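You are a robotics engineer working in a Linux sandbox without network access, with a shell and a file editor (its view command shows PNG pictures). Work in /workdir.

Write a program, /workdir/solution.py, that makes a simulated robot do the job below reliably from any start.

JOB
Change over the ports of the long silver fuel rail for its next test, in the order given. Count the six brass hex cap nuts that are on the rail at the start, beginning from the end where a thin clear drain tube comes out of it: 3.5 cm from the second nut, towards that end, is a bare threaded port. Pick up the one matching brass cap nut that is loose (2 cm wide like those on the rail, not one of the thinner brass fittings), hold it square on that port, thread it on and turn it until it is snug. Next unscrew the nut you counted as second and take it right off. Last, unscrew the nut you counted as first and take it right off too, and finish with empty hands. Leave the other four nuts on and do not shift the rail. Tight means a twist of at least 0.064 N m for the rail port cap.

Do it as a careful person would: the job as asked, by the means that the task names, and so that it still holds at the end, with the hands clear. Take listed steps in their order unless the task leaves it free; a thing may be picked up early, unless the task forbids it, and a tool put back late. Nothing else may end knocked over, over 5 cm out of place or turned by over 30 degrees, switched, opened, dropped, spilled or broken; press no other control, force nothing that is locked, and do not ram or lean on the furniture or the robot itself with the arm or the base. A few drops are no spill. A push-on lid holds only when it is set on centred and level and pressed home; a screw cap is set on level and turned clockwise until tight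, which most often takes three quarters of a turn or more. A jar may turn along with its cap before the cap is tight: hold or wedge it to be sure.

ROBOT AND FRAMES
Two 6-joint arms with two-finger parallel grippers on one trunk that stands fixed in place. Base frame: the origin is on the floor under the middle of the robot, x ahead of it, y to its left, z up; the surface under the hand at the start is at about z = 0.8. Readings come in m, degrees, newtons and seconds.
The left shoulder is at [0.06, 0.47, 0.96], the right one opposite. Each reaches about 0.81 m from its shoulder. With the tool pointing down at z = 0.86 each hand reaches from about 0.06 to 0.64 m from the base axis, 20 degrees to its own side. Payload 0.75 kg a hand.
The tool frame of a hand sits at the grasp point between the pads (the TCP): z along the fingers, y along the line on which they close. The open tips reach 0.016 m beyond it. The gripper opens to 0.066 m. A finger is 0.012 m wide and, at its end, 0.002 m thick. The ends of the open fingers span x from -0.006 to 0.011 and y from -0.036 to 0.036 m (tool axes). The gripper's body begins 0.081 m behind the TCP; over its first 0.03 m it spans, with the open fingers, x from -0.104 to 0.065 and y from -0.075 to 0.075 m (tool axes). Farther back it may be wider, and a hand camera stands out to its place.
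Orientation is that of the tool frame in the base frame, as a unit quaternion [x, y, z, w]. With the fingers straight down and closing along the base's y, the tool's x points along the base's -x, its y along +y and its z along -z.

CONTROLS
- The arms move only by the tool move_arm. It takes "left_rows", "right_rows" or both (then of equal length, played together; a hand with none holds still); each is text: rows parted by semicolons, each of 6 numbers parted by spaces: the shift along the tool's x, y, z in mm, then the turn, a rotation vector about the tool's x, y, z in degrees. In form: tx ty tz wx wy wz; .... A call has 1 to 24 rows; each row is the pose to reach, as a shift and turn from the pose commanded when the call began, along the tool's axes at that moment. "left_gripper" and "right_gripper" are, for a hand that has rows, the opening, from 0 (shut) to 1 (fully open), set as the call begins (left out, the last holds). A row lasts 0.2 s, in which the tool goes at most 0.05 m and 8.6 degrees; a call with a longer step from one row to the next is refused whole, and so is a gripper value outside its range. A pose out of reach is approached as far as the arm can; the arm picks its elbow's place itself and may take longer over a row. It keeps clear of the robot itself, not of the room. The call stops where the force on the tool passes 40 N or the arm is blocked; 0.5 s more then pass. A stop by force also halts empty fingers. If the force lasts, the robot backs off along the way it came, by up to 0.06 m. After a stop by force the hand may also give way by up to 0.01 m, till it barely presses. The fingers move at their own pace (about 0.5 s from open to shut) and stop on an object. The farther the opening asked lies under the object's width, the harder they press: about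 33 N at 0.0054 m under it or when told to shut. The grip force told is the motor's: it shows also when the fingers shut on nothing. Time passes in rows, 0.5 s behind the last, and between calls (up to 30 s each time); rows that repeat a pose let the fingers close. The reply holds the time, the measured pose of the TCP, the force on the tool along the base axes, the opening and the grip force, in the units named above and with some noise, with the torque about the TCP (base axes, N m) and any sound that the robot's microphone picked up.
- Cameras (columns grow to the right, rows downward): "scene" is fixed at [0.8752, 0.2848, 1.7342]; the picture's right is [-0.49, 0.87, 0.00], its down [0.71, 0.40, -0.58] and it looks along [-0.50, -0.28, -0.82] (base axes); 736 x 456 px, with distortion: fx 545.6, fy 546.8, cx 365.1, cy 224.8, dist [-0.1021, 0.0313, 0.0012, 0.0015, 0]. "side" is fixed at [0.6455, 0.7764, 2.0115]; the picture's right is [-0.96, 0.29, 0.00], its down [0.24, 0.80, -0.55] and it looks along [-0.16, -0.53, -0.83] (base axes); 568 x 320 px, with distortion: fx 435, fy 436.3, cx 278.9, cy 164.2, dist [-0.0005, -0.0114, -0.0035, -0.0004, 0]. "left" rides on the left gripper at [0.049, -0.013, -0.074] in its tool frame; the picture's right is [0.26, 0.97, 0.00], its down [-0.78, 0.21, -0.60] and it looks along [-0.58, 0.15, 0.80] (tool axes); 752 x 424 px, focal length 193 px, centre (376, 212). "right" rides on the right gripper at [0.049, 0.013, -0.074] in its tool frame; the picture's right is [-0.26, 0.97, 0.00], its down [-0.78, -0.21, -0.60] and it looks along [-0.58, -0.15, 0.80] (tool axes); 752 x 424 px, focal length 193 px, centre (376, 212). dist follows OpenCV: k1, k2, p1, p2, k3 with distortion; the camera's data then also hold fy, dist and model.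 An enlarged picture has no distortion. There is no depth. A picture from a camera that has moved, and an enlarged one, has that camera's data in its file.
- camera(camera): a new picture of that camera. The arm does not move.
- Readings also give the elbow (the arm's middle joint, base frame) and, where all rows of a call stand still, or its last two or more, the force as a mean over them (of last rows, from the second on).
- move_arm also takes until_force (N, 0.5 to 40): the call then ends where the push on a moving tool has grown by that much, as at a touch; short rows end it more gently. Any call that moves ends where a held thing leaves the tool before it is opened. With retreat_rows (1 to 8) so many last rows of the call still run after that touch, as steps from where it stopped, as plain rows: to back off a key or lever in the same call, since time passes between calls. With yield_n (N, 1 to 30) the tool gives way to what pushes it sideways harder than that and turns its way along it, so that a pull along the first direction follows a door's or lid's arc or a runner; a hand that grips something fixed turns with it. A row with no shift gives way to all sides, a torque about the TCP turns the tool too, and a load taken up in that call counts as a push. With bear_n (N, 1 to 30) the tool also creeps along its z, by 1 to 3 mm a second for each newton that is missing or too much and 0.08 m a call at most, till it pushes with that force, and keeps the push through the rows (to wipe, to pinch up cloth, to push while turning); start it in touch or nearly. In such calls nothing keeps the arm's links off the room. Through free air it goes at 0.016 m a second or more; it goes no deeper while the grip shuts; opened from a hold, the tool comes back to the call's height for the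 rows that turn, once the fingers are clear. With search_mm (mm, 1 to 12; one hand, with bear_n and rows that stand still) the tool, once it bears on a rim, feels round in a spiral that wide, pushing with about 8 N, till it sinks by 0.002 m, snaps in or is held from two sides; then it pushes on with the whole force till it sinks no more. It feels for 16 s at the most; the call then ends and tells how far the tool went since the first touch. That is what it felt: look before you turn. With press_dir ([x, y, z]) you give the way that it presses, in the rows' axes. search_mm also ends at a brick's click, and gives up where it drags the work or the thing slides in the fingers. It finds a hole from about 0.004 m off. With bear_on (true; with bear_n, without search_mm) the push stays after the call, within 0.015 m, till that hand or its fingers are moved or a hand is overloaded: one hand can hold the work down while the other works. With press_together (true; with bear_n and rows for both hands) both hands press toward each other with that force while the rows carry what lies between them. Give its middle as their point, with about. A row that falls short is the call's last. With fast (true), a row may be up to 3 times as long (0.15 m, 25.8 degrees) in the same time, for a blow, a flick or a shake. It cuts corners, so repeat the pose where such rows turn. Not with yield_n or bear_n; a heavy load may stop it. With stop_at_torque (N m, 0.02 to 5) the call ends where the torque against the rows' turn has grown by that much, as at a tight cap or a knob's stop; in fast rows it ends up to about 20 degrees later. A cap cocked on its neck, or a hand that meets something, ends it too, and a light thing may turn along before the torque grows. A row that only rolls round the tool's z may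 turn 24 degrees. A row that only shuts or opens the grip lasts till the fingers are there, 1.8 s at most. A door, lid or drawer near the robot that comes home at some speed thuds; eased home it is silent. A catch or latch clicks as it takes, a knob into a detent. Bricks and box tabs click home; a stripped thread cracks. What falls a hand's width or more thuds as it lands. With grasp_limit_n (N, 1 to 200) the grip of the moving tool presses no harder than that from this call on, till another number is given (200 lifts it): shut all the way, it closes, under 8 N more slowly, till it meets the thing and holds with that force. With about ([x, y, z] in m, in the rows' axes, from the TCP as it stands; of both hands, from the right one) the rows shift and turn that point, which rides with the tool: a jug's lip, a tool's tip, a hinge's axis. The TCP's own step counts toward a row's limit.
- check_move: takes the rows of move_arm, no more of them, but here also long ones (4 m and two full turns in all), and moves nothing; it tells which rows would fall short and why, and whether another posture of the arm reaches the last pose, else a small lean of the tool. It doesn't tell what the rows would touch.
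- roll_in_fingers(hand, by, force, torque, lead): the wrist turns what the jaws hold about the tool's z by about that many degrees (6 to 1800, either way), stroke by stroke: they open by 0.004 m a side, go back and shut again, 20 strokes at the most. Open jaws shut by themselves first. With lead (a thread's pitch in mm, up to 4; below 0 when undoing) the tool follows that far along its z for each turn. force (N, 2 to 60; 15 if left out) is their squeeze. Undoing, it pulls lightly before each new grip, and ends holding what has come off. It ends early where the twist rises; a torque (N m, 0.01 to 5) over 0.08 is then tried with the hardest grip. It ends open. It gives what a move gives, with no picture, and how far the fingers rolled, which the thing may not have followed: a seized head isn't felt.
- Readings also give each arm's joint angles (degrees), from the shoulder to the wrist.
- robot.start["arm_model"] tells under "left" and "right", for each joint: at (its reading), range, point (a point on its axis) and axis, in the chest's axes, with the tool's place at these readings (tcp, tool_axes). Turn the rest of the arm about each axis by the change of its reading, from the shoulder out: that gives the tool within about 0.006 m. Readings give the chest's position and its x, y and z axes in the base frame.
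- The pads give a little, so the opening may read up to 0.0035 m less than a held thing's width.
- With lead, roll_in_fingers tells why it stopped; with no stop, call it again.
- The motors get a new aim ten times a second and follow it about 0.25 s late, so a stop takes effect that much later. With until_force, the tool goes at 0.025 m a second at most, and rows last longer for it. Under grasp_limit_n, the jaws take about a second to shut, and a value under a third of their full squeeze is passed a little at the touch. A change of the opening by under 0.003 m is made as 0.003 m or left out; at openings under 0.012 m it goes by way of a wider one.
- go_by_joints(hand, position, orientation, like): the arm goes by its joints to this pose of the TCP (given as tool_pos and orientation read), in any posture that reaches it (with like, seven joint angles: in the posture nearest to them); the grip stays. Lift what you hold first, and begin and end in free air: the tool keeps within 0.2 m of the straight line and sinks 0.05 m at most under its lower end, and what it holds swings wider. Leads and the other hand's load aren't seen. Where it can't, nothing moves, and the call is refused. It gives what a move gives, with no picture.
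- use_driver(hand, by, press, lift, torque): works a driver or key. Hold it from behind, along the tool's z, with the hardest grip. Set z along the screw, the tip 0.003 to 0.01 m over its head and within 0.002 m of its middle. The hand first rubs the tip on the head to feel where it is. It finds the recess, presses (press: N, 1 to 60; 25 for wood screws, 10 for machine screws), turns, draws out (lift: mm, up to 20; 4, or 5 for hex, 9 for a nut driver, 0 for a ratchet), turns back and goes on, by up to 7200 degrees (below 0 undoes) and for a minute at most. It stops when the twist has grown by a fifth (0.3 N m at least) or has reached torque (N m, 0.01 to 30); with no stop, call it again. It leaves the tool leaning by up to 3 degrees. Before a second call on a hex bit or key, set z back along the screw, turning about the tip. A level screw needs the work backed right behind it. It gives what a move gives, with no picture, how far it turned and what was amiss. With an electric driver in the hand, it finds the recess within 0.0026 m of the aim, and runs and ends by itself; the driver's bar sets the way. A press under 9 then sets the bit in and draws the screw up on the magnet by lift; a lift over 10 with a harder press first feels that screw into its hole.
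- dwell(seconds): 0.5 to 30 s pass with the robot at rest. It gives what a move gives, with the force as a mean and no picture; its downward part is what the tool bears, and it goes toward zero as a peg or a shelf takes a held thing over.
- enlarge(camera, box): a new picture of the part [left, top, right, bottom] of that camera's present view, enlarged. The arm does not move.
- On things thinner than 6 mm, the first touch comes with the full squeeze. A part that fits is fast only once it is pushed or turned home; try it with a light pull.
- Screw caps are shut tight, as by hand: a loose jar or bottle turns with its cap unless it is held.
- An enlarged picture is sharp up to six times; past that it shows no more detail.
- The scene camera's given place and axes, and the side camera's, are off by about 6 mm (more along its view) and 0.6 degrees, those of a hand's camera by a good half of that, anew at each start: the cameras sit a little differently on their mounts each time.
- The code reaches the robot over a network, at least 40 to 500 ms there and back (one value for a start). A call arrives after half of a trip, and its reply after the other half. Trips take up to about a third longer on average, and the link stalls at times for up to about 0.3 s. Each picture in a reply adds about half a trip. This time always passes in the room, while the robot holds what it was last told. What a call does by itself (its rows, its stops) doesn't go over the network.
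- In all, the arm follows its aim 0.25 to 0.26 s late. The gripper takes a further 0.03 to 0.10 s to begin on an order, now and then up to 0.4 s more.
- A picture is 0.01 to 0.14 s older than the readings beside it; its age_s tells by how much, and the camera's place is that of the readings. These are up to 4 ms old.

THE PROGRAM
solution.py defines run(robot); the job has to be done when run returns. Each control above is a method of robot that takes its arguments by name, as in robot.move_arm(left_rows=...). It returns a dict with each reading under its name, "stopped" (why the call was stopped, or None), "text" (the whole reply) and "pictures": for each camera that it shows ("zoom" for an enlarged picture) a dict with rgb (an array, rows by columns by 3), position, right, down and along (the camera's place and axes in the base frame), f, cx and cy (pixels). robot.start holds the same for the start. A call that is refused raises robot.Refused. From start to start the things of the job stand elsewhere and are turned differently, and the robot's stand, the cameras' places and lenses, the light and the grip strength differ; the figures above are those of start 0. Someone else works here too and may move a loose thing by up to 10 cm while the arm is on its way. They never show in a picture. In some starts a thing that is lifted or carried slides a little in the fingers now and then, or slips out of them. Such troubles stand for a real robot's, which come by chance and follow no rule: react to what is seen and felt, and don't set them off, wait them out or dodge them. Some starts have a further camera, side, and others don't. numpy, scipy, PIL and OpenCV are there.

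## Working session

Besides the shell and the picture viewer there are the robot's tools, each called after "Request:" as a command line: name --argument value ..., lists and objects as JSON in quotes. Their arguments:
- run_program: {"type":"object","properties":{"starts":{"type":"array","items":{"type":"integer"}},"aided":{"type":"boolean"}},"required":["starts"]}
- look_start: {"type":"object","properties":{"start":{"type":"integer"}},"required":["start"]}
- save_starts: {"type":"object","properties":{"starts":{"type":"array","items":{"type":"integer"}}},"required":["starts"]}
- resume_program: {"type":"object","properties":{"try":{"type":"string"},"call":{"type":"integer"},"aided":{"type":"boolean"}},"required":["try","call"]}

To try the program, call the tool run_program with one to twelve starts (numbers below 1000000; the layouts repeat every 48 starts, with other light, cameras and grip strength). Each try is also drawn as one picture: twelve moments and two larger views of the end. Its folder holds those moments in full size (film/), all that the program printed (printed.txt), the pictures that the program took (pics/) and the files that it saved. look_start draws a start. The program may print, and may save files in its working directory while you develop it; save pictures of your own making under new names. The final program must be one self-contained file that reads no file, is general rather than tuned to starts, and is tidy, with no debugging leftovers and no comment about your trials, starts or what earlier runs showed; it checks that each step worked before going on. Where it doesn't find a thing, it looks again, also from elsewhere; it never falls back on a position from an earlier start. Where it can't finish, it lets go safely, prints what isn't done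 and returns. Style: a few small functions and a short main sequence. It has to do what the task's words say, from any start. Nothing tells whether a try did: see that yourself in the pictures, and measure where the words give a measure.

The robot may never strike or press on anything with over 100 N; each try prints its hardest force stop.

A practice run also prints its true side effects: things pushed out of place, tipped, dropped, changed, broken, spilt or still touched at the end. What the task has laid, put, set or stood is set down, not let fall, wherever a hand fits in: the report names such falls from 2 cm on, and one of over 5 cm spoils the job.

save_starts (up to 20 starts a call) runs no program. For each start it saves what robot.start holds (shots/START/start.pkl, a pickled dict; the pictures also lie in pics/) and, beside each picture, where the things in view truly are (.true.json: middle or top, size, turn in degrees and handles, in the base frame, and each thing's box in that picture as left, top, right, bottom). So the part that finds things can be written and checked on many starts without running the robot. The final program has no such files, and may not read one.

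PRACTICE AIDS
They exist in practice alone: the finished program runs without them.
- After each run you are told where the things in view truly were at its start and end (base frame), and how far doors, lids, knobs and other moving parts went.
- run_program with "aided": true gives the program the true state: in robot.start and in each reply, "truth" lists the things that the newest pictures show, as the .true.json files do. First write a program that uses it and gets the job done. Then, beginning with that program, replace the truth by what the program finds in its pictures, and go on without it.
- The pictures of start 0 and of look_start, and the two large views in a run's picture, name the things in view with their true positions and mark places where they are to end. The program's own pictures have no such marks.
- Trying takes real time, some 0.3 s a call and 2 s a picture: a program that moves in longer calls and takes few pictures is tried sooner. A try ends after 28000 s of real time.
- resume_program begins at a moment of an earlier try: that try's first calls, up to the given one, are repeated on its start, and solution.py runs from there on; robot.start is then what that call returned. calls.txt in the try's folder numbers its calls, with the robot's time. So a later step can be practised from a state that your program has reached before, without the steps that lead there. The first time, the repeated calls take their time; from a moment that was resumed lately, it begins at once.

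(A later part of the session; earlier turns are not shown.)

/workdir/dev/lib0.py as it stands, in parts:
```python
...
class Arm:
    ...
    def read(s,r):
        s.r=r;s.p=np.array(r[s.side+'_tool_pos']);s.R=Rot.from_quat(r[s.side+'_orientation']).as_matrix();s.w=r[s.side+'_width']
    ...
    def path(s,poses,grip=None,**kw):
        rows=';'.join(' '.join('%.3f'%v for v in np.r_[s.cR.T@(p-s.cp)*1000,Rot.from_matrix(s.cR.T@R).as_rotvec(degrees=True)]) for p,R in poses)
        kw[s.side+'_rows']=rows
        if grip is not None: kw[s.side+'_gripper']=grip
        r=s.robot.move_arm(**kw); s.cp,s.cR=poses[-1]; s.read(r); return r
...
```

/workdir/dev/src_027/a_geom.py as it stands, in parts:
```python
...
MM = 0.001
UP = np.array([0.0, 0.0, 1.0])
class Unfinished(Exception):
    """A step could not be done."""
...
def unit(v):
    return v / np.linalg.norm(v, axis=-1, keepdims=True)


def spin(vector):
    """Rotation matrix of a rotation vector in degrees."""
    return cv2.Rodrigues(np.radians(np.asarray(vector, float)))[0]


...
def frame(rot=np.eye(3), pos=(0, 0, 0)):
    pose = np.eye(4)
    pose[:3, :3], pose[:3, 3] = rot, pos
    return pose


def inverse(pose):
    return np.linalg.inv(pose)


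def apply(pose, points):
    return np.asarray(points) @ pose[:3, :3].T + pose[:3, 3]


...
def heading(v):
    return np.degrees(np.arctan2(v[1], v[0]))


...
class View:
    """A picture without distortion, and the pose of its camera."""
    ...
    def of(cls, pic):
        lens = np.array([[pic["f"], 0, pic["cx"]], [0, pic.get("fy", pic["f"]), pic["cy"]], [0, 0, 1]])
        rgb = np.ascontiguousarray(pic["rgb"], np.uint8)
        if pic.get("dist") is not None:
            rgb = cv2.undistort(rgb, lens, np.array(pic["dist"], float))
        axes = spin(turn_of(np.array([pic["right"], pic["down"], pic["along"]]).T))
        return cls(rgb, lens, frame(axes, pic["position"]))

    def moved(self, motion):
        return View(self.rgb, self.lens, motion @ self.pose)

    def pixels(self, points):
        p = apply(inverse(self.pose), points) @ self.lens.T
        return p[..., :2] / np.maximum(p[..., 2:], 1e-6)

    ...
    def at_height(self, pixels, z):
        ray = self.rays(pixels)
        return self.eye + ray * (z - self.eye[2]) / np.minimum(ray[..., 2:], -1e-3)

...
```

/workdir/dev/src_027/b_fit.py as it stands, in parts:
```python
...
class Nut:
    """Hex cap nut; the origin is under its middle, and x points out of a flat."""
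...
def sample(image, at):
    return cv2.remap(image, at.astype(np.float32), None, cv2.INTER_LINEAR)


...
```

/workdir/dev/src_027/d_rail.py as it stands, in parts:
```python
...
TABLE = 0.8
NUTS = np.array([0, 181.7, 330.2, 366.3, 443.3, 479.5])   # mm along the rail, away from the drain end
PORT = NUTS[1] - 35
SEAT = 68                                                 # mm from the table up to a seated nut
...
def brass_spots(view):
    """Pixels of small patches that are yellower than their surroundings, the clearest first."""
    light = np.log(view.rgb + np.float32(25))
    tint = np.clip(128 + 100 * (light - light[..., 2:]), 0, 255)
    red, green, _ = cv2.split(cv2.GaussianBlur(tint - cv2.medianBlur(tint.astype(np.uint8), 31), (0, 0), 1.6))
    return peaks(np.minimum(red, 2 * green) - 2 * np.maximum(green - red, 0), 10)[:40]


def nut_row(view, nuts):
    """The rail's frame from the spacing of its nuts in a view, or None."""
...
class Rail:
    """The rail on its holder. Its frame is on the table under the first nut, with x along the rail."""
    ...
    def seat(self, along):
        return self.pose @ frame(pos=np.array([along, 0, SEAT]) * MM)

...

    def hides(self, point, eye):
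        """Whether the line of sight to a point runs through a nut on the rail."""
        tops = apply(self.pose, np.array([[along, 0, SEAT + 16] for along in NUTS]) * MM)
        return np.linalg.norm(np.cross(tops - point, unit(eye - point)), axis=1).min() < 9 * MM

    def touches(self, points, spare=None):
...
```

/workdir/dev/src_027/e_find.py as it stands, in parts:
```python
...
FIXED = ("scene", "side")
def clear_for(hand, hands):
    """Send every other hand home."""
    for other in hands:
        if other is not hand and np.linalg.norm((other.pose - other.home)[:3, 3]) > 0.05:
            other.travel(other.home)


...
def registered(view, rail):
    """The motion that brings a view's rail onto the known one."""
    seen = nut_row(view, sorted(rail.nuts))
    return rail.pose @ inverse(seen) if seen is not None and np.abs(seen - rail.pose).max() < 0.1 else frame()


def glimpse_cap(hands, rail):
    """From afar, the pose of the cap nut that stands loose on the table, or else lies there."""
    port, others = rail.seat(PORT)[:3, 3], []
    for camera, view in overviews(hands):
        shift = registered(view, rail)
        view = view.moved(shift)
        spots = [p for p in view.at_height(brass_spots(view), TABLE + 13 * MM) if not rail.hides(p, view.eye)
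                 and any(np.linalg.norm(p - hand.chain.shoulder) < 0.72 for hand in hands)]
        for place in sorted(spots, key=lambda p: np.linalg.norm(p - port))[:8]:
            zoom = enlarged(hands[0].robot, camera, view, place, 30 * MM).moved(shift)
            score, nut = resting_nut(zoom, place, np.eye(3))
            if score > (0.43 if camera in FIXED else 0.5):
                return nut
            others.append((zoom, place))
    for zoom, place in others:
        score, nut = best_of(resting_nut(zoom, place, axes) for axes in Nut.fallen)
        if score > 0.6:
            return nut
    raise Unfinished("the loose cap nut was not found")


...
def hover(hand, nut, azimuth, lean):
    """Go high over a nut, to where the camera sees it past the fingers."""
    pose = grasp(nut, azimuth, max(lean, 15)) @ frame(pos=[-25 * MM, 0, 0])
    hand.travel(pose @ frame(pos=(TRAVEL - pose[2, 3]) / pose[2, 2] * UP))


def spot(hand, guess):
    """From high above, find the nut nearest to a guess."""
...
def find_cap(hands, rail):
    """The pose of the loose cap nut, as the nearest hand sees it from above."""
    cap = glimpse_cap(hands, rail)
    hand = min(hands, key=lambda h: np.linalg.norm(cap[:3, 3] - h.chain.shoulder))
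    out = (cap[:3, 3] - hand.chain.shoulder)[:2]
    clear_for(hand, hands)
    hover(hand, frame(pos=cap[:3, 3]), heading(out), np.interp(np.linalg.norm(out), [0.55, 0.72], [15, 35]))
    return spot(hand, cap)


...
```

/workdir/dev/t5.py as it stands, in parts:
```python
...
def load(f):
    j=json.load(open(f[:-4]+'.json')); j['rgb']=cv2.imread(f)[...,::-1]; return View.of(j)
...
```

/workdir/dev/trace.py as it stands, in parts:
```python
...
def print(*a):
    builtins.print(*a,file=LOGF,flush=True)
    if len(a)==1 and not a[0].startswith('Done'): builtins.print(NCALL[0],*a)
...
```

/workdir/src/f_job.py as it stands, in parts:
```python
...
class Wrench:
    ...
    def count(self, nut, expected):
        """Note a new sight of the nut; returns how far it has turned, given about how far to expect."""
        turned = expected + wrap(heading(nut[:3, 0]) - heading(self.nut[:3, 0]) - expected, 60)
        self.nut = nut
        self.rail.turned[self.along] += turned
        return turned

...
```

View /workdir/dev/m126.png

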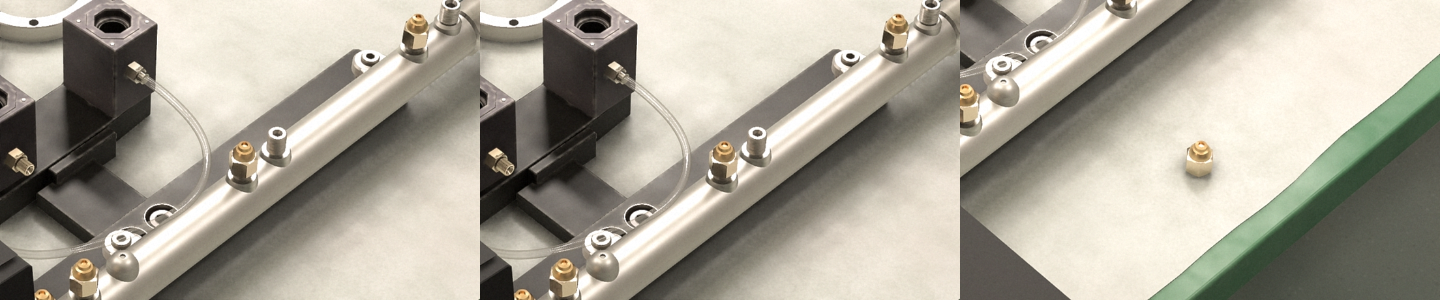

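```bash
cd /workdir; cp -r src dev/src_028; python3 - <<'E'
def sub(f,a,b):
    s=open(f).read()
    assert s.count(a)==1,(f,a)
    open(f,'w').write(s.replace(a,b))
sub('src/d_rail.py','''    def hides(self, point, eye):
        """Whether the line of sight to a point runs through a nut on the rail."""
        tops = apply(self.pose, np.array([[along, 0, SEAT + 16] for along in NUTS]) * MM)
        return np.linalg.norm(np.cross(tops - point, unit(eye - point)), axis=1).min() < 9 * MM
''','''    def tops(self):
        return apply(self.pose, np.array([[along, 0, SEAT + 16] for along in self.nuts]) * MM)

    def hides(self, point, eye):
        """Whether the line of sight to a point runs through a nut on the rail."""
        return np.linalg.norm(np.cross(self.tops() - point, unit(eye - point)), axis=1).min() < 9 * MM
''')
sub('src/e_find.py','''    """The motion that brings a view's rail onto the known one."""
    seen = nut_row(view, sorted(rail.nuts))
    return rail.pose @ inverse(seen) if seen is not None and np.abs(seen - rail.pose).max() < 0.1 else frame()
''','''    """The small shift that brings the most brass spots of a view onto the rail's nuts."""
    tops = rail.tops()
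    shifts = np.vstack([np.zeros(3), *(tops[:, None] - view.at_height(brass_spots(view), tops[0, 2]))])
    shifts = shifts[np.linalg.norm(shifts, axis=1) < 50 * MM]
    alike = np.exp(-(np.linalg.norm(shifts[:, None] - shifts, axis=2) / (8 * MM)) ** 2)
    return frame(pos=np.average(shifts, 0, alike[alike.sum(1).argmax()]))
''')
sub('src/e_find.py','def glimpse_cap(hands, rail):','def glimpse_cap(hands, rail, ruled_out):')
sub('src/e_find.py','''                 and any(np.linalg.norm(p - hand.chain.shoulder) < 0.72 for hand in hands)]
''','''                 and any(np.linalg.norm(p - hand.chain.shoulder) < 0.72 for hand in hands)
                 and all(np.linalg.norm(p - place) > 25 * MM for place in ruled_out)]
''')
sub('src/e_find.py','''    cap = glimpse_cap(hands, rail)
    hand = min(hands, key=lambda h: np.linalg.norm(cap[:3, 3] - h.chain.shoulder))
    out = (cap[:3, 3] - hand.chain.shoulder)[:2]
    clear_for(hand, hands)
    hover(hand, frame(pos=cap[:3, 3]), heading(out), np.interp(np.linalg.norm(out), [0.55, 0.72], [15, 35]))
    return spot(hand, cap)
''','''    ruled_out = []
    while len(ruled_out) < 6:
        cap = glimpse_cap(hands, rail, ruled_out)
        hand = min(hands, key=lambda h: np.linalg.norm(cap[:3, 3] - h.chain.shoulder))
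        out = (cap[:3, 3] - hand.chain.shoulder)[:2]
        clear_for(hand, hands)
        hover(hand, frame(pos=cap[:3, 3]), heading(out), np.interp(np.linalg.norm(out), [0.55, 0.72], [15, 35]))
        with suppress(Unfinished):
            return spot(hand, cap)
        print("The loose cap nut is not where it seemed to be; looking again.")
        ruled_out.append(apply(cap, Nut.middle))
    raise Unfinished("the loose cap nut was not found")
''')
E
cat src/[a-f]_*.py > dev/cand.py; python3 dev/lint.py dev/cand.py; ls shots | tr '\n' ' '; ls shots/1 shots/1/pics; head -c 600 shots/1/pics/*scene.true.json
```

```text
0 1 10 11 12 13 14 15 16 17 18 19 2 20 21 22 23 24 25 26 27 28 29 3 30 31 32 33 34 35 4 5 6 7 8 9 shots/1:
pics
start.pkl

shots/1/pics:
000_left.json
000_left.png
000_left.true.json
000_right.json
000_right.png
000_right.true.json
000_scene.json
000_scene.png
000_scene.true.json
000_side.json
000_side.png
000_side.true.json
{"time_s": 0.0, "things": [{"name": "fuel rail assembly", "centre": [0.513, 0.096, 0.844], "size": [0.239, 0.708, 0.088], "yaw": 177.0, "tilt": 0, "foot_top_z": [0.8, 0.888], "box": [256, 143, 530, 298]}, {"name": "rail port cap", "centre": [0.436, 0.218, 0.879], "size": [0.019, 0.018, 0.022], "yaw": 177.0, "tilt": 0, "foot_top_z": [0.868, 0.89], "box": [448, 174, 458, 185]}, {"name": "rail port cap", "centre": [0.429, 0.07, 0.879], "size": [0.018, 0.02, 0.022], "yaw": 177.0, "tilt": 0, "foot_top_z": [0.868, 0.89], "box": [393, 203, 401, 213]}, {"name": "rail port cap", "centre": [0.438, 0.254
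```

```bash
cd /workdir; diff -rq src dev/src_028; cat src/[a-f]_*.py > dev/cand.py; cat > dev/qreg.py <<'E'
import cv2,numpy as np,json,sys,glob
sys.path.insert(0,'dev')
from cand import *
np.set_printoptions(precision=1,suppress=True)
rng=np.random.default_rng(0)
def V(n):
    p=json.load(open(n+'.json'));p['rgb']=cv2.imread(n+'.png')[...,::-1];return View.of(p)
bad=tot=0;offs=[]
for s in range(36):
    caps={}
    for f in glob.glob(f'shots/{s}/pics/*.true.json'):
        for t in json.load(open(f))['things']:
            if t['name']=='rail port cap': caps[tuple(t['centre'])]=1
    on=np.array([c for c in caps if c[2]>.85]);loose=[np.array(c) for c in caps if c[2]<.85]
    views={c:V(f'shots/{s}/pics/000_{c}') for c in FIXED if glob.glob(f'shots/{s}/pics/000_{c}.png')}
    P=next((p for p in (nut_row(v,NUTS) for v in views.values()) if p is not None),None)
    if P is None or len(on)<3: print(s,'skip');continue
    al=[NUTS[np.abs(NUTS-apply(inverse(P),c)[0]/MM).argmin()] for c in on]
    k=np.polyfit(np.array(al)*MM,on[:,:2],1);T=frame(spin(heading(k[0])*UP),[*k[1],TABLE])
    for c,v in views.items():
        offs.append(np.linalg.norm(registered(v,Rail(T))[:3,3])/MM)
        px=brass_spots(v);v0=v.moved(registered(v,Rail(T)))
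        isnut=np.linalg.norm(v0.at_height(px,.884)[:,None]-Rail(T).tops(),axis=2).min(1)<.012
        miss=0
        for _ in range(20):
            rail=Rail(frame(pos=rng.uniform(-1,1,3)*[.018,.018,.008])@T@frame(spin(rng.uniform(-1,1)*UP)))
            w=v.moved(registered(v,rail));h=np.array([rail.hides(p,w.eye) for p in w.at_height(px,TABLE+.013)])
            tot+=1;miss+=(isnut&~h).any()
        bad+=miss
        if miss or isnut.sum()<5: print(s,c,'nuts seen',isnut.sum(),'miss',miss,'off',round(offs[-1],1))
print(bad,tot,np.percentile(offs,[50,90,100]))
E
python3 dev/qreg.py
```

```text
Files src/d_rail.py and dev/src_028/d_rail.py differ
Files src/e_find.py and dev/src_028/e_find.py differ
0 scene nuts seen 6 miss 1 off 4.4
2 scene nuts seen 6 miss 5 off 24.1
3 scene nuts seen 6 miss 1 off 32.9
6 side nuts seen 6 miss 1 off 4.5
7 scene nuts seen 6 miss 1 off 2.0
8 scene nuts seen 6 miss 5 off 2.9
9 scene nuts seen 6 miss 2 off 19.2
9 side nuts seen 6 miss 2 off 3.1
10 scene nuts seen 6 miss 2 off 1.9
12 side nuts seen 6 miss 2 off 1.0
14 scene nuts seen 6 miss 5 off 14.8
15 scene nuts seen 6 miss 1 off 7.3
17 scene nuts seen 6 miss 3 off 6.2
19 scene nuts seen 6 miss 2 off 11.2
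21 side nuts seen 4 miss 5 off 25.6
22 side nuts seen 6 miss 4 off 14.9
23 side nuts seen 6 miss 1 off 18.9
25 side nuts seen 6 miss 4 off 15.3
27 scene nuts seen 6 miss 2 off 7.6
27 side nuts seen 6 miss 1 off 9.9
28 scene nuts seen 6 miss 1 off 6.1
30 scene nuts seen 6 miss 1 off 8.1
33 scene nuts seen 6 miss 8 off 20.7
60 1440 [ 7.9 19.1 32.9]
```

```bash
cd /workdir; python3 - <<'E'
def sub(f,a,b):
    s=open(f).read()
    assert s.count(a)==1,(f,a)
    open(f,'w').write(s.replace(a,b))
sub('src/e_find.py','''    """The small shift that brings the most brass spots of a view onto the rail's nuts."""
    tops = rail.tops()
''','''    """The motion that brings a view's rail onto the known one. Where the rail is partly hidden,
    it is the small shift that brings the most brass spots onto its nuts."""
    seen, tops = nut_row(view, sorted(rail.nuts)), rail.tops()
    if seen is not None and np.abs(seen - rail.pose).max() < 0.1:
        return rail.pose @ inverse(seen)
''')
E
cat src/[a-f]_*.py > dev/cand.py; python3 dev/lint.py dev/cand.py; sed -i 's/range(20)/range(6)/' dev/qreg.py; python3 dev/qreg.py
cat > dev/q126.py <<'E'
import cv2,numpy as np,json,sys
sys.path.insert(0,'dev')
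from cand import *
np.set_printoptions(precision=3,suppress=True)
d='runs/028_start126/pics/'
def V(n):
    p=json.load(open(d+n+'.json'));p['rgb']=cv2.imread(d+n+'.png')[...,::-1];return View.of(p)
P=nut_row(V('009_side'),NUTS);v=V('018_scene');rng=np.random.default_rng(1)
for _ in range(10):
    o=rng.uniform(-1,1,3)*[.02,.02,.008];rail=Rail(frame(pos=o)@P);w=v.moved(registered(v,rail));port=rail.seat(PORT)[:3,3]
    print(o,sorted([p for p in w.at_height(brass_spots(w),TABLE+.013) if not rail.hides(p,w.eye)],key=lambda p:np.linalg.norm(p-port))[0]-o*[1,1,0])
E
python3 dev/q126.py
```

```text
21 side nuts seen 4 miss 0 off 25.6
0 432 [ 8.1 18.  30.7]
[ 0.     0.018 -0.006] [0.397 0.045 0.813]
[ 0.018 -0.008 -0.001] [0.4   0.042 0.813]
[ 0.013 -0.004  0.001] [0.401 0.041 0.813]
[-0.019  0.01   0.001] [0.401 0.04  0.813]
[-0.007  0.012 -0.003] [0.399 0.043 0.813]
[-0.002 -0.015 -0.002] [0.4   0.042 0.813]
[-0.012 -0.01   0.004] [0.404 0.038 0.813]
[-0.009 -0.001  0.008] [0.407 0.035 0.813]
[0.018 0.009 0.001] [0.401 0.04  0.813]
[-0.009 -0.014  0.008] [0.406 0.035 0.813]
```

```bash
cd /workdir; cat src/[a-f]_*.py > solution.py; python3 dev/lint.py solution.py; awk 'length>120' solution.py; python3 -c "import solution"; md5sum solution.py
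```

```text
83c56d7993e615515000ce9e3161780f  solution.py
```

Request:
run_program --starts '[126,131,144,145,146,147,148,149,150,151,152,165]'

```text
start 126: the program ran to its end; ended at 530 s after 431 calls; force stops 0; side effects: none; picture: runs/029_start126/film.png
truly, at the start (base frame, m): fuel rail assembly middle [0.583, 0.056, 0.844], turned -179.0 degrees; rail port cap middle [0.506, -0.158, 0.879], turned -179.0 degrees; rail drain tube middle [0.34, -0.267, 0.811]; rail port cap middle [0.501, 0.024, 0.879], turned -179.0 degrees; rail port cap middle [0.4, 0.05, 0.811], turned -90.0 degrees; rail port cap middle [0.498, 0.172, 0.879], turned -179.0 degrees; holder drain tube middle [0.56, 0.088, 0.845]; rail port cap middle [0.497, 0.208, 0.879], turned -179.0 degrees
truly, at the end (base frame, m): fuel rail assembly middle [0.583, 0.056, 0.844], turned -179.0 degrees; rail port cap middle [0.494, 0.322, 0.879], turned -179.0 degrees; rail port cap middle [0.495, 0.285, 0.879], turned -179.0 degrees; rail drain tube middle [0.34, -0.267, 0.811]; rail port cap middle [0.497, 0.208, 0.879], turned -179.0 degrees; rail port cap middle [0.498, 0.172, 0.879], turned -179.0 degrees; socket latch button middle [0.7, -0.465, 0.883], slid to -0.0 (shut 0.0, open 0.004); test key middle [0.708, -0.589, 0.863], slid to -0.0 (shut 0.0, open 0.002); power key middle [0.708, -0.644, 0.863], slid to -0.0 (shut 0.0, open 0.002); rail port cap middle [0.63, 0.22, 0.811], turned -168.0 degrees
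truly, parts that move: socket latch button slides from 0 (shut) to 4 (open) mm: -0 at the start, -0 to -0 on the way, -0 at the end; test key slides from 0 (shut) to 2 (open) mm: -0 at the start, -0 to -0 on the way, -0 at the end; power key slides from 0 (shut) to 2 (open) mm: -0 at the start, -0 to -0 on the way, -0 at the end
The cap nut came tight after 735 degrees.
Done: cap the bare port tightly.
Done: take off the second nut.
Done: take off the first nut.
Done: empty the hands.

start 131: the program ran to its end; ended at 488 s after 366 calls; force stops 0; side effects: none; picture: runs/029_start131/film.png
truly, at the start (base frame, m): fuel rail assembly middle [0.494, 0.1, 0.844], turned 180.0 degrees; rail port cap middle [0.413, -0.112, 0.879], turned 180.0 degrees; rail drain tube middle [0.242, -0.221, 0.838]; rail port cap middle [0.412, 0.069, 0.879], turned 180.0 degrees; rail port cap middle [0.411, 0.218, 0.879], turned 180.0 degrees; rail port cap middle [0.411, 0.254, 0.879], turned 180.0 degrees; rail port cap middle [0.35, -0.05, 0.811], turned -90.0 degrees; holder drain tube middle [0.471, 0.133, 0.845]; rail port cap middle [0.41, 0.331, 0.879], turned 180.0 degrees; rail port cap middle [0.41, 0.367, 0.879], turned 180.0 degrees
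truly, at the end (base frame, m): fuel rail assembly middle [0.494, 0.1, 0.844], turned 180.0 degrees; rail port cap middle [0.41, 0.367, 0.879], turned 180.0 degrees; rail port cap middle [0.41, 0.331, 0.879], turned 180.0 degrees; rail port cap middle [0.411, 0.254, 0.879], turned 180.0 degrees; rail port cap middle [0.411, 0.218, 0.879], turned 180.0 degrees; rail drain tube middle [0.242, -0.221, 0.838]; socket latch button middle [0.65, -0.565, 0.883], slid to -0.0 (shut 0.0, open 0.004); rail port cap middle [0.534, 0.264, 0.811], turned -78.0 degrees; holder drain tube middle [0.471, 0.133, 0.845]; rail port cap middle [0.519, -0.17, 0.811], turned -146.0 degrees; test key middle [0.658, -0.689, 0.863], slid to -0.0 (shut 0.0, open 0.002); two-clip lead middle [0.704, 0.377, 0.802]; two-clip lead middle [0.711, 0.375, 0.803]; power key middle [0.658, -0.744, 0.863], slid to -0.0 (shut 0.0, open 0.002)
truly, parts that move: clip jaw lever turns from 0 (shut) to 26 (open) degrees: -0 at the start, -0 to -0 on the way, -0 at the end; clip jaw lever turns from 0 (shut) to 26 (open) degrees: -0 at the start, -0 to -0 on the way, -0 at the end; socket latch button slides from 0 (shut) to 4 (open) mm: -0 at the start, -0 to -0 on the way, -0 at the end; test key slides from 0 (shut) to 2 (open) mm: -0 at the start, -0 to -0 on the way, -0 at the end; power key slides from 0 (shut) to 2 (open) mm: -0 at the start, -0 to -0 on the way, -0 at the end
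The cap nut came tight after 735 degrees.
Done: cap the bare port tightly.
Done: take off the second nut.
Done: take off the first nut.
Done: empty the hands.

start 144: the program ran to its end; ended at 552 s after 479 calls; force stops 0; side effects: none; picture: runs/029_start144/film.png
truly, at the start (base frame, m): fuel rail assembly middle [0.505, 0.061, 0.844], turned 2.0 degrees; rail port cap middle [0.35, -0.05, 0.811], turned -90.0 degrees; holder drain tube middle [0.529, 0.029, 0.845]; rail port cap middle [0.592, -0.054, 0.879], turned 2.0 degrees; rail port cap middle [0.594, -0.09, 0.879], turned 2.0 degrees; rail port cap middle [0.597, -0.167, 0.879], turned 2.0 degrees; rail port cap middle [0.598, -0.203, 0.879], turned 2.0 degrees; rail port cap middle [0.586, 0.094, 0.879], turned 2.0 degrees; rail port cap middle [0.579, 0.276, 0.879], turned 2.0 degrees
truly, at the end (base frame, m): fuel rail assembly middle [0.505, 0.061, 0.844], turned 2.0 degrees; rail port cap middle [0.459, 0.335, 0.811], turned 43.0 degrees; rail port cap middle [0.446, 0.22, 0.811], turned 37.0 degrees; socket latch button middle [0.65, -0.565, 0.883], slid to -0.0 (shut 0.0, open 0.004); rail port cap middle [0.598, -0.203, 0.879], turned 2.0 degrees; crocodile clip middle [0.685, 0.477, 0.804], turned -90.0 degrees; clip jaw lever middle [0.685, 0.49, 0.804], turned to -0.0 degrees (shut 0.0, open 26.0); test key middle [0.658, -0.689, 0.863], slid to -0.0 (shut 0.0, open 0.002); rail port cap middle [0.597, -0.167, 0.879], turned 2.0 degrees; two-clip lead middle [0.705, 0.377, 0.802]; clip jaw lever middle [0.72, 0.496, 0.804], turned to -0.0 degrees (shut 0.0, open 26.0); two-clip lead middle [0.711, 0.375, 0.803]; rail port cap middle [0.585, 0.128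, 0.879], turned -76.0 degrees; crocodile clip middle [0.726, 0.487, 0.804], turned -90.0 degrees
truly, parts that move: clip jaw lever turns from 0 (shut) to 26 (open) degrees: -0 at the start, -0 to -0 on the way, -0 at the end; clip jaw lever turns from 0 (shut) to 26 (open) degrees: -0 at the start, -0 to -0 on the way, -0 at the end; socket latch button slides from 0 (shut) to 4 (open) mm: -0 at the start, -0 to -0 on the way, -0 at the end; test key slides from 0 (shut) to 2 (open) mm: -0 at the start, -0 to -0 on the way, -0 at the end; clip jaw lever turns from 0 (shut) to 26 (open) degrees: -0 at the start, -0 to -0 on the way, -0 at the end
The cap nut came tight after 721 degrees.
Done: cap the bare port tightly.
Done: take off the second nut.
Done: take off the first nut.
Done: empty the hands.

start 145: the program ran to its end; ended at 482 s after 334 calls; force stops 0; side effects: none; picture: runs/029_start145/film.png
truly, at the start (base frame, m): fuel rail assembly middle [0.513, 0.096, 0.844], turned 177.0 degrees; rail port cap middle [0.421, -0.112, 0.879], turned 177.0 degrees; rail drain tube middle [0.243, -0.202, 0.838]; rail port cap middle [0.35, 0.0, 0.811], turned -90.0 degrees; rail port cap middle [0.429, 0.07, 0.879], turned 177.0 degrees; rail port cap middle [0.436, 0.218, 0.879], turned 177.0 degrees; rail port cap middle [0.438, 0.254, 0.879], turned 177.0 degrees; holder drain tube middle [0.492, 0.13, 0.845]; rail port cap middle [0.442, 0.331, 0.879], turned 177.0 degrees; rail port cap middle [0.444, 0.367, 0.879], turned 177.0 degrees
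truly, at the end (base frame, m): fuel rail assembly middle [0.513, 0.096, 0.844], turned 177.0 degrees; rail port cap middle [0.444, 0.367, 0.879], turned 177.0 degrees; rail port cap middle [0.442, 0.331, 0.879], turned 177.0 degrees; rail port cap middle [0.438, 0.254, 0.879], turned 177.0 degrees; rail port cap middle [0.436, 0.218, 0.879], turned 177.0 degrees; rail port cap middle [0.563, 0.344, 0.811], turned -101.0 degrees; socket latch button middle [0.65, -0.515, 0.883], slid to -0.0 (shut 0.0, open 0.004); rail drain tube middle [0.243, -0.202, 0.838]; crocodile clip middle [0.685, 0.527, 0.804], turned -90.0 degrees; holder drain tube middle [0.492, 0.13, 0.845]; rail port cap middle [0.526, -0.168, 0.811], turned -145.0 degrees; clip jaw lever middle [0.685, 0.54, 0.804], turned to -0.0 degrees (shut 0.0, open 26.0); two-clip lead middle [0.705, 0.427, 0.802]; two-clip lead middle [0.711, 0.425, 0.803]; clip jaw lever middle [0.72, 0.546, 0.804], turned to -0.0 degrees (shut 0.0, open 26.0)
truly, parts that move: clip jaw lever turns from 0 (shut) to 26 (open) degrees: -0 at the start, -0 to -0 on the way, -0 at the end; clip jaw lever turns from 0 (shut) to 26 (open) degrees: -0 at the start, -0 to -0 on the way, -0 at the end; socket latch button slides from 0 (shut) to 4 (open) mm: -0 at the start, -0 to -0 on the way, -0 at the end; ohm key slides from 0 (shut) to 2 (open) mm: -0 at the start, -0 to -0 on the way, -0 at the end; clip jaw lever turns from 0 (shut) to 26 (open) degrees: -0 at the start, -0 to -0 on the way, -0 at the end
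The cap nut came tight after 736 degrees.
Done: cap the bare port tightly.
Done: take off the second nut.
Done: take off the first nut.
Done: empty the hands.

start 146: the program ran to its end; ended at 590 s after 386 calls; force stops 0; side effects: none; picture: runs/029_start146/film.png
truly, at the start (base frame, m): fuel rail assembly middle [0.553, 0.197, 0.844], turned 180.0 degrees; rail port cap middle [0.47, 0.315, 0.879], turned 180.0 degrees; rail port cap middle [0.47, 0.351, 0.879], turned 180.0 degrees; rail port cap middle [0.471, 0.166, 0.879], turned 180.0 degrees; holder drain tube middle [0.53, 0.23, 0.845]; rail port cap middle [0.47, 0.428, 0.879], turned 180.0 degrees; rail port cap middle [0.47, 0.464, 0.879], turned 180.0 degrees; rail port cap middle [0.471, -0.015, 0.879], turned 180.0 degrees; rail drain tube middle [0.31, -0.121, 0.795]; rail port cap middle [0.4, 0.0, 0.811], turned -90.0 degrees; two-clip lead housing middle [0.751, 0.316, 0.808], turned -179.0 degrees
truly, at the end (base frame, m): fuel rail assembly middle [0.553, 0.197, 0.844], turned 180.0 degrees; rail port cap middle [0.47, 0.464, 0.879], turned 180.0 degrees; rail port cap middle [0.47, 0.428, 0.879], turned 180.0 degrees; rail port cap middle [0.47, 0.351, 0.879], turned 180.0 degrees; rail port cap middle [0.47, 0.315, 0.879], turned 180.0 degrees; rail port cap middle [0.594, 0.368, 0.811], turned 143.0 degrees; holder drain tube middle [0.53, 0.23, 0.845]; socket latch button middle [0.7, -0.515, 0.883], slid to -0.0 (shut 0.0, open 0.004); rail port cap middle [0.471, 0.133, 0.879], turned -83.0 degrees; rail drain tube middle [0.31, -0.121, 0.795]; test key middle [0.708, -0.639, 0.863], slid to -0.0 (shut 0.0, open 0.002)
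truly, parts that move: socket latch button slides from 0 (shut) to 4 (open) mm: -0 at the start, -0 to -0 on the way, -0 at the end; test key slides from 0 (shut) to 2 (open) mm: -0 at the start, -0 to -0 on the way, -0 at the end; clip jaw lever turns from 0 (shut) to 26 (open) degrees: -0 at the start, -0 to -0 on the way, -0 at the end
The cap nut came tight after 721 degrees.
Done: cap the bare port tightly.
Done: take off the second nut.
Done: take off the first nut.
Done: empty the hands.

start 147: the program ran to its end; ended at 514 s after 313 calls; force stops 0; side effects: none; picture: runs/029_start147/film.png
truly, at the start (base frame, m): fuel rail assembly middle [0.477, 0.047, 0.844], turned -179.0 degrees; rail port cap middle [0.391, 0.163, 0.879], turned -179.0 degrees; rail port cap middle [0.39, 0.199, 0.879], turned -179.0 degrees; rail port cap middle [0.396, 0.014, 0.879], turned -179.0 degrees; rail port cap middle [0.388, 0.276, 0.879], turned -179.0 degrees; holder drain tube middle [0.454, 0.079, 0.845]; rail port cap middle [0.401, -0.167, 0.879], turned -179.0 degrees; rail port cap middle [0.386, 0.312, 0.879], turned -179.0 degrees; rail port cap middle [0.3, 0.0, 0.811], turned -90.0 degrees; rail drain tube middle [0.239, -0.3, 0.838]; small centring ring middle [0.684, 0.121, 0.807], turned -90.0 degrees; large centring ring middle [0.683, 0.018, 0.807], turned -90.0 degrees; two-clip lead housing middle [0.651, 0.316, 0.808], turned -179.0 degrees
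truly, at the end (base frame, m): fuel rail assembly middle [0.477, 0.047, 0.844], turned -179.0 degrees; rail port cap middle [0.386, 0.312, 0.879], turned -179.0 degrees; rail port cap middle [0.388, 0.276, 0.879], turned -179.0 degrees; rail drain tube middle [0.239, -0.3, 0.838]; socket latch button middle [0.6, -0.515, 0.883], slid to -0.0 (shut 0.0, open 0.004); rail port cap middle [0.39, 0.199, 0.879], turned -179.0 degrees; rail port cap middle [0.476, -0.257, 0.811], turned -151.0 degrees; rail port cap middle [0.391, 0.163, 0.879], turned -179.0 degrees; test key middle [0.608, -0.639, 0.863], slid to -0.0 (shut 0.0, open 0.002); crocodile clip middle [0.635, 0.527, 0.804], turned -90.0 degrees; clip jaw lever middle [0.635, 0.54, 0.804], turned to -0.0 degrees (shut 0.0, open 26.0); power key middle [0.608, -0.694, 0.863], slid to -0.0 (shut 0.0, open 0.002); two-clip lead middle [0.654, 0.427, 0.802]; two-clip lead middle [0.661, 0.425, 0.803]; ohm key middle [0.657, -0.668, 0.863], slid to -0.0 (shut 0.0, open 0.002); clip jaw lever middle [0.67, 0.546, 0.804], turned to -0.0 degrees (shut 0.0, open 26.0)
truly, parts that move: clip jaw lever turns from 0 (shut) to 26 (open) degrees: -0 at the start, -0 to -0 on the way, -0 at the end; clip jaw lever turns from 0 (shut) to 26 (open) degrees: -0 at the start, -0 to -0 on the way, -0 at the end; socket latch button slides from 0 (shut) to 4 (open) mm: -0 at the start, -0 to -0 on the way, -0 at the end; test key slides from 0 (shut) to 2 (open) mm: -0 at the start, -0 to -0 on the way, -0 at the end; power key slides from 0 (shut) to 2 (open) mm: -0 at the start, -0 to -0 on the way, -0 at the end; ohm key slides from 0 (shut) to 2 (open) mm: -0 at the start, -0 to -0 on the way, -0 at the end; clip jaw lever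 turns from 0 (shut) to 26 (open) degrees: -0 at the start, -0 to -0 on the way, -0 at the end
The cap nut came tight after 735 degrees.
Done: cap the bare port tightly.
Done: take off the second nut.
Done: take off the first nut.
Done: empty the hands.

start 148: the program ran to its end; ended at 560 s after 352 calls; force stops 0; side effects: none; picture: runs/029_start148/film.png
truly, at the start (base frame, m): fuel rail assembly middle [0.522, 0.086, 0.844], turned 179.0 degrees; rail port cap middle [0.437, -0.125, 0.879], turned 179.0 degrees; rail port cap middle [0.439, 0.057, 0.879], turned 179.0 degrees; rail port cap middle [0.441, 0.205, 0.879], turned 179.0 degrees; rail port cap middle [0.442, 0.242, 0.879], turned 179.0 degrees; rail drain tube middle [0.263, -0.218, 0.835]; rail port cap middle [0.35, 0.0, 0.811], turned -90.0 degrees; holder drain tube middle [0.5, 0.119, 0.845]; rail port cap middle [0.443, 0.319, 0.879], turned 179.0 degrees; rail port cap middle [0.443, 0.355, 0.879], turned 179.0 degrees
truly, at the end (base frame, m): fuel rail assembly middle [0.522, 0.086, 0.844], turned 179.0 degrees; rail port cap middle [0.443, 0.355, 0.879], turned 179.0 degrees; rail port cap middle [0.443, 0.319, 0.879], turned 179.0 degrees; rail port cap middle [0.442, 0.242, 0.879], turned 179.0 degrees; rail port cap middle [0.441, 0.205, 0.879], turned 179.0 degrees; rail drain tube middle [0.263, -0.218, 0.835]; socket latch button middle [0.65, -0.515, 0.883], slid to -0.0 (shut 0.0, open 0.004); rail port cap middle [0.496, -0.242, 0.811], turned 174.0 degrees; test key middle [0.658, -0.639, 0.863], slid to -0.0 (shut 0.0, open 0.002); crocodile clip middle [0.685, 0.527, 0.804], turned -90.0 degrees; clip jaw lever middle [0.685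, 0.54, 0.804], turned to -0.0 degrees (shut 0.0, open 26.0); power key middle [0.658, -0.694, 0.863], slid to -0.0 (shut 0.0, open 0.002); holder drain tube middle [0.5, 0.119, 0.845]; two-clip lead middle [0.704, 0.427, 0.802]; two-clip lead middle [0.711, 0.425, 0.803]; ohm key middle [0.707, -0.668, 0.863], slid to -0.0 (shut 0.0, open 0.002)
truly, parts that move: clip jaw lever turns from 0 (shut) to 26 (open) degrees: -0 at the start, -0 to -0 on the way, -0 at the end; clip jaw lever turns from 0 (shut) to 26 (open) degrees: -0 at the start, -0 to -0 on the way, -0 at the end; socket latch button slides from 0 (shut) to 4 (open) mm: -0 at the start, -0 to -0 on the way, -0 at the end; test key slides from 0 (shut) to 2 (open) mm: -0 at the start, -0 to -0 on the way, -0 at the end; power key slides from 0 (shut) to 2 (open) mm: -0 at the start, -0 to -0 on the way, -0 at the end; ohm key slides from 0 (shut) to 2 (open) mm: -0 at the start, -0 to -0 on the way, -0 at the end; clip jaw lever turns from 0 (shut) to 26 (open) degrees: -0 at the start, -0 to -0 on the way, -0 at the end
The cap nut came tight after 778 degrees.
Done: cap the bare port tightly.
Done: take off the second nut.
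Done: take off the first nut.
Done: empty the hands.

start 149: the program ran to its end; ended at 514 s after 389 calls; force stops 0; side effects: none; picture: runs/029_start149/film.png
truly, at the start (base frame, m): fuel rail assembly middle [0.58, 0.213, 0.844], turned -180.0 degrees; rail drain tube middle [0.334, -0.107, 0.808]; rail port cap middle [0.5, 0.0, 0.879], turned -180.0 degrees; rail port cap middle [0.4, 0.0, 0.811], turned -90.0 degrees; rail port cap middle [0.498, 0.182, 0.879], turned -180.0 degrees; rail port cap middle [0.496, 0.33, 0.879], turned -180.0 degrees; rail port cap middle [0.496, 0.366, 0.879], turned -180.0 degrees; rail port cap middle [0.495, 0.443, 0.879], turned -180.0 degrees; holder drain tube middle [0.557, 0.245, 0.845]; rail port cap middle [0.494, 0.479, 0.879], turned -180.0 degrees
truly, at the end (base frame, m): fuel rail assembly middle [0.58, 0.213, 0.844], turned -180.0 degrees; rail port cap middle [0.494, 0.479, 0.879], turned -180.0 degrees; rail port cap middle [0.495, 0.443, 0.879], turned -180.0 degrees; rail port cap middle [0.496, 0.366, 0.879], turned -180.0 degrees; rail port cap middle [0.496, 0.33, 0.879], turned -180.0 degrees; holder drain tube middle [0.557, 0.245, 0.845]; socket latch button middle [0.7, -0.515, 0.883], slid to -0.0 (shut 0.0, open 0.004); rail port cap middle [0.498, 0.148, 0.879], turned -95.0 degrees; rail drain tube middle [0.334, -0.107, 0.808]; test key middle [0.708, -0.639, 0.863], slid to -0.0 (shut 0.0, open 0.002)
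truly, parts that move: test key slides from 0 (shut) to 2 (open) mm: -0 at the start, -0 to -0 on the way, -0 at the end; socket latch button slides from 0 (shut) to 4 (open) mm: -0 at the start, -0 to -0 on the way, -0 at the end
The cap nut came tight after 735 degrees.
Done: cap the bare port tightly.
Done: take off the second nut.
Done: take off the first nut.
Done: empty the hands.

start 150: the program ran to its end; ended at 596 s after 402 calls; force stops 0; side effects: none; picture: runs/029_start150/film.png
truly, at the start (base frame, m): fuel rail assembly middle [0.584, 0.054, 0.844], turned 178.0 degrees; rail port cap middle [0.505, 0.174, 0.879], turned 178.0 degrees; rail port cap middle [0.501, 0.026, 0.879], turned 178.0 degrees; rail port cap middle [0.506, 0.21, 0.879], turned 178.0 degrees; rail port cap middle [0.4, -0.05, 0.811], turned -90.0 degrees; rail port cap middle [0.508, 0.287, 0.879], turned 178.0 degrees; holder drain tube middle [0.562, 0.087, 0.845]; rail port cap middle [0.509, 0.324, 0.879], turned 178.0 degrees; rail port cap middle [0.496, -0.156, 0.879], turned 178.0 degrees; rail drain tube middle [0.327, -0.257, 0.805]
truly, at the end (base frame, m): fuel rail assembly middle [0.584, 0.054, 0.844], turned 178.0 degrees; rail port cap middle [0.509, 0.324, 0.879], turned 178.0 degrees; rail port cap middle [0.508, 0.287, 0.879], turned 178.0 degrees; rail drain tube middle [0.327, -0.257, 0.805]; rail port cap middle [0.506, 0.211, 0.879], turned 178.0 degrees; rail port cap middle [0.505, 0.174, 0.879], turned 178.0 degrees; rail port cap middle [0.557, -0.24, 0.811], turned -158.0 degrees; socket latch button middle [0.7, -0.565, 0.883], slid to -0.0 (shut 0.0, open 0.004)
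truly, parts that move: socket latch button slides from 0 (shut) to 4 (open) mm: -0 at the start, -0 to -0 on the way, -0 at the end; clip jaw lever turns from 0 (shut) to 26 (open) degrees: -0 at the start, -0 to -0 on the way, -0 at the end
The cap nut came tight after 735 degrees.
Done: cap the bare port tightly.
Done: take off the second nut.
Done: take off the first nut.
Done: empty the hands.

start 151: the program ran to its end; ended at 299 s after 234 calls; force stops 0; side effects: rail cap is still touched; picture: runs/029_start151/film.png
truly, at the start (base frame, m): fuel rail assembly middle [0.506, 0.139, 0.844], turned 179.0 degrees; rail port cap middle [0.424, -0.073, 0.879], turned 179.0 degrees; rail port cap middle [0.424, 0.257, 0.879], turned 179.0 degrees; rail port cap middle [0.424, 0.293, 0.879], turned 179.0 degrees; rail port cap middle [0.424, 0.109, 0.879], turned 179.0 degrees; rail drain tube middle [0.251, -0.172, 0.837]; rail port cap middle [0.35, 0.0, 0.811], turned -90.0 degrees; rail port cap middle [0.423, 0.37, 0.879], turned 179.0 degrees; holder drain tube middle [0.484, 0.172, 0.845]; rail port cap middle [0.423, 0.406, 0.879], turned 179.0 degrees; two-clip lead housing middle [0.701, 0.316, 0.808], turned -179.0 degrees
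truly, at the end (base frame, m): fuel rail assembly middle [0.506, 0.139, 0.844], turned 179.0 degrees; rail port cap middle [0.352, 0.47, 1.032], turned -82.0 degrees; rail port cap middle [0.423, 0.406, 0.879], turned 179.0 degrees; rail port cap middle [0.423, 0.37, 0.879], turned 179.0 degrees; rail port cap middle [0.424, 0.293, 0.879], turned 179.0 degrees; rail port cap middle [0.424, 0.257, 0.879], turned 179.0 degrees; socket latch button middle [0.65, -0.515, 0.883], slid to -0.0 (shut 0.0, open 0.004); rail drain tube middle [0.251, -0.172, 0.837]; holder drain tube middle [0.484, 0.172, 0.845]; test key middle [0.658, -0.639, 0.863], slid to -0.0 (shut 0.0, open 0.002); crocodile clip middle [0.685, 0.527, 0.804], turned -90.0 degrees; clip jaw lever middle [0.685, 0.54, 0.804], turned to -0.0 degrees (shut 0.0, open 26.0); power key middle [0.658, -0.694, 0.863], slid to -0.0 (shut 0.0, open 0.002); two-clip lead middle [0.705, 0.427, 0.802]; rail port cap middle [0.424, 0.075, 0.879], turned -87.0 degrees; two-clip lead middle [0.711, 0.425, 0.803]
truly, parts that move: clip jaw lever turns from 0 (shut) to 26 (open) degrees: -0 at the start, -0 to -0 on the way, -0 at the end; clip jaw lever turns from 0 (shut) to 26 (open) degrees: -0 at the start, -0 to -0 on the way, -0 at the end; socket latch button slides from 0 (shut) to 4 (open) mm: -0 at the start, -0 to -0 on the way, -0 at the end; test key slides from 0 (shut) to 2 (open) mm: -0 at the start, -0 to -0 on the way, -0 at the end; ohm key slides from 0 (shut) to 2 (open) mm: -0 at the start, -0 to -0 on the way, -0 at the end; clip jaw lever turns from 0 (shut) to 26 (open) degrees: -0 at the start, -0 to -0 on the way, -0 at the end; power key slides from 0 (shut) to 2 (open) mm: -0 at the start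, -0 to -0 on the way, -0 at the end
The cap nut came tight after 720 degrees.
Done: cap the bare port tightly.
Done: take off the second nut.
take_off: there is no free place for the nut
take_off: there is no free place for the nut
take_off: there is no free place for the nut
take_off: there is no free place for the nut
take_off: there is no free place for the nut
Not done: take off the first nut, empty the hands (there is no free place for the nut).

start 152: the program ran to its end; ended at 594 s after 436 calls; force stops 0; side effects: none; picture: runs/029_start152/film.png
truly, at the start (base frame, m): fuel rail assembly middle [0.47, -0.021, 0.844], turned 2.0 degrees; rail port cap middle [0.3, -0.15, 0.811], turned -90.0 degrees; holder drain tube middle [0.494, -0.053, 0.845]; rail port cap middle [0.558, -0.135, 0.879], turned 2.0 degrees; rail port cap middle [0.559, -0.172, 0.879], turned 2.0 degrees; rail port cap middle [0.563, -0.248, 0.879], turned 2.0 degrees; rail port cap middle [0.551, 0.013, 0.879], turned 2.0 degrees; rail port cap middle [0.565, -0.285, 0.879], turned 2.0 degrees; rail port cap middle [0.543, 0.194, 0.879], turned 2.0 degrees; large centring ring middle [0.683, -0.132, 0.807], turned -90.0 degrees; small centring ring middle [0.684, -0.029, 0.807], turned -90.0 degrees; drilled centring ring middle [0.689, -0.245, 0.807], turned -90.0 degrees
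truly, at the end (base frame, m): fuel rail assembly middle [0.47, -0.021, 0.844], turned 2.0 degrees; rail port cap middle [0.418, 0.269, 0.811], turned 27.0 degrees; rail port cap middle [0.565, -0.285, 0.879], turned 2.0 degrees; rail port cap middle [0.563, -0.248, 0.879], turned 2.0 degrees; socket latch button middle [0.6, -0.665, 0.883], slid to -0.0 (shut 0.0, open 0.004); clip jaw lever middle [0.635, 0.39, 0.804], turned to -0.0 degrees (shut 0.0, open 26.0); crocodile clip middle [0.635, 0.377, 0.804], turned -90.0 degrees; rail port cap middle [0.559, -0.172, 0.879], turned 2.0 degrees; clip jaw lever middle [0.67, 0.396, 0.804], turned to -0.0 degrees (shut 0.0, open 26.0); rail port cap middle [0.37, 0.142, 0.811], turned 3.0 degrees; crocodile clip middle [0.676, 0.387, 0.804], turned -90.0 degrees; rail port cap middle [0.558, -0.135, 0.879], turned 2.0 degrees; wiring loom middle [0.7, 0.606, 0.818], turned -90.0 degrees; A15 big round plug middle [0.694, 0.364, 0.809], turned 5.0 degrees; two-clip lead middle [0.654, 0.277, 0.802]; two-clip lead middle [0.661, 0.275, 0.803]
truly, parts that move: clip jaw lever turns from 0 (shut) to 26 (open) degrees: -0 at the start, -0 to -0 on the way, -0 at the end; clip jaw lever turns from 0 (shut) to 26 (open) degrees: -0 at the start, -0 to -0 on the way, -0 at the end; socket latch button slides from 0 (shut) to 4 (open) mm: -0 at the start, -0 to -0 on the way, -0 at the end; test key slides from 0 (shut) to 2 (open) mm: -0 at the start, -0 to -0 on the way, -0 at the end; clip jaw lever turns from 0 (shut) to 26 (open) degrees: -0 at the start, -0 to -0 on the way, -0 at the end
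The cap nut came tight after 735 degrees.
Done: cap the bare port tightly.
Done: take off the second nut.
Done: take off the first nut.
Done: empty the hands.

start 165: the program ran to its end; ended at 533 s after 415 calls; force stops 0; side effects: none; picture: runs/029_start165/film.png
truly, at the start (base frame, m): fuel rail assembly middle [0.571, 0.052, 0.844], turned 177.0 degrees; rail port cap middle [0.479, -0.156, 0.879], turned 177.0 degrees; rail port cap middle [0.487, 0.026, 0.879], turned 177.0 degrees; rail port cap middle [0.4, 0.0, 0.811], turned -90.0 degrees; rail drain tube middle [0.312, -0.253, 0.796]; holder drain tube middle [0.55, 0.086, 0.845]; rail port cap middle [0.494, 0.174, 0.879], turned 177.0 degrees; rail port cap middle [0.496, 0.21, 0.879], turned 177.0 degrees
truly, at the end (base frame, m): fuel rail assembly middle [0.571, 0.052, 0.844], turned 177.0 degrees; rail port cap middle [0.501, 0.323, 0.879], turned 177.0 degrees; rail port cap middle [0.499, 0.287, 0.879], turned 177.0 degrees; rail drain tube middle [0.312, -0.253, 0.796]; rail port cap middle [0.496, 0.21, 0.879], turned 177.0 degrees; rail port cap middle [0.494, 0.174, 0.879], turned 177.0 degrees; socket latch button middle [0.7, -0.515, 0.883], slid to -0.0 (shut 0.0, open 0.004); rail port cap middle [0.57, -0.243, 0.811], turned -154.0 degrees; test key middle [0.708, -0.639, 0.863], slid to -0.0 (shut 0.0, open 0.002); rail port cap middle [0.62, 0.206, 0.811], turned -169.0 degrees
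truly, parts that move: socket latch button slides from 0 (shut) to 4 (open) mm: -0 at the start, -0 to -0 on the way, -0 at the end; test key slides from 0 (shut) to 2 (open) mm: -0 at the start, -0 to -0 on the way, -0 at the end
The cap nut came tight after 736 degrees.
Done: cap the bare port tightly.
Done: take off the second nut.
Done: take off the first nut.
Done: empty the hands.
```

```bash
cd /workdir; tail -12 runs/029_start151/calls.txt; ls runs/029_start151/pics | grep -E "scene|side" | tr '\n' ' '; cat > dev/q151.py <<'E'
import cv2,numpy as np,json,sys,glob
sys.path.insert(0,'dev')
from cand import *
def V(n):
    p=json.load(open(n[:-4]+'.json'));p['rgb']=cv2.imread(n)[...,::-1];return View.of(p)
f=sorted(glob.glob('runs/029_start151/pics/*scene.png'))
rail=Rail(frame(spin(90*UP),[.424,-.073,.8]));rail.nuts=rail.nuts-{NUTS[1]}|{PORT}
view=V(f[-1]);S=registered(view,rail);print(S.round(3));view=view.moved(S);near=np.array([.424,.109,.9])
grain, steps = 3 * MM, np.arange(-130, 131)
grid = np.dstack([*np.meshgrid(steps, steps), 0 * np.outer(steps, steps)]) * grain + [*near[:2], TABLE]
top=sample(view.rgb, view.pixels(grid))
light = cv2.GaussianBlur(np.log(top.min(2) + np.float32(10)), (0, 0), 1)
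a=light > np.percentile(light, 85) - 0.45;b=cv2.morphologyEx(light, cv2.MORPH_GRADIENT, None) < 0.1
room = cv2.distanceTransform(np.pad(a&b, 1).astype(np.uint8), cv2.DIST_L2, 5)[1:-1,1:-1] * grain
print((room[::5,::5]>.03).sum())
m=np.dstack([a*255,b*255,(room>.03)*255]).astype(np.uint8)
o=cv2.resize(np.hstack([top[...,::-1],m]),None,fx=1.7,fy=1.7);s=cv2.imread(f[-1]);s=cv2.resize(s,(o.shape[1],int(s.shape[0]*o.shape[1]/s.shape[1])))
cv2.imwrite('dev/m.png',np.vstack([s,o]))
E
python3 dev/q151.py
```

```text
223 290.8 s move_arm
224 290.9 s enlarge
225 293.3 s move_arm
226 293.3 s enlarge
227 294.0 s camera
228 294.3 s camera
229 294.6 s camera
230 294.9 s camera
231 295.2 s camera
232 295.6 s camera
233 297.0 s move_arm
234 298.8 s go_by_joints
000_scene.json 000_scene.png 000_side.json 000_side.png 008_scene.json 008_scene.png 017_scene.json 017_scene.png 260_scene.json 260_scene.png 261_scene.json 261_scene.png 262_scene.json 262_scene.png 263_scene.json 263_scene.png 264_scene.json 264_scene.png 265_scene.json 265_scene.png [[ 1.    -0.001  0.    -0.002]
 [ 0.001  1.     0.    -0.015]
 [ 0.     0.     1.     0.   ]
 [ 0.     0.     0.     1.   ]]
220
```

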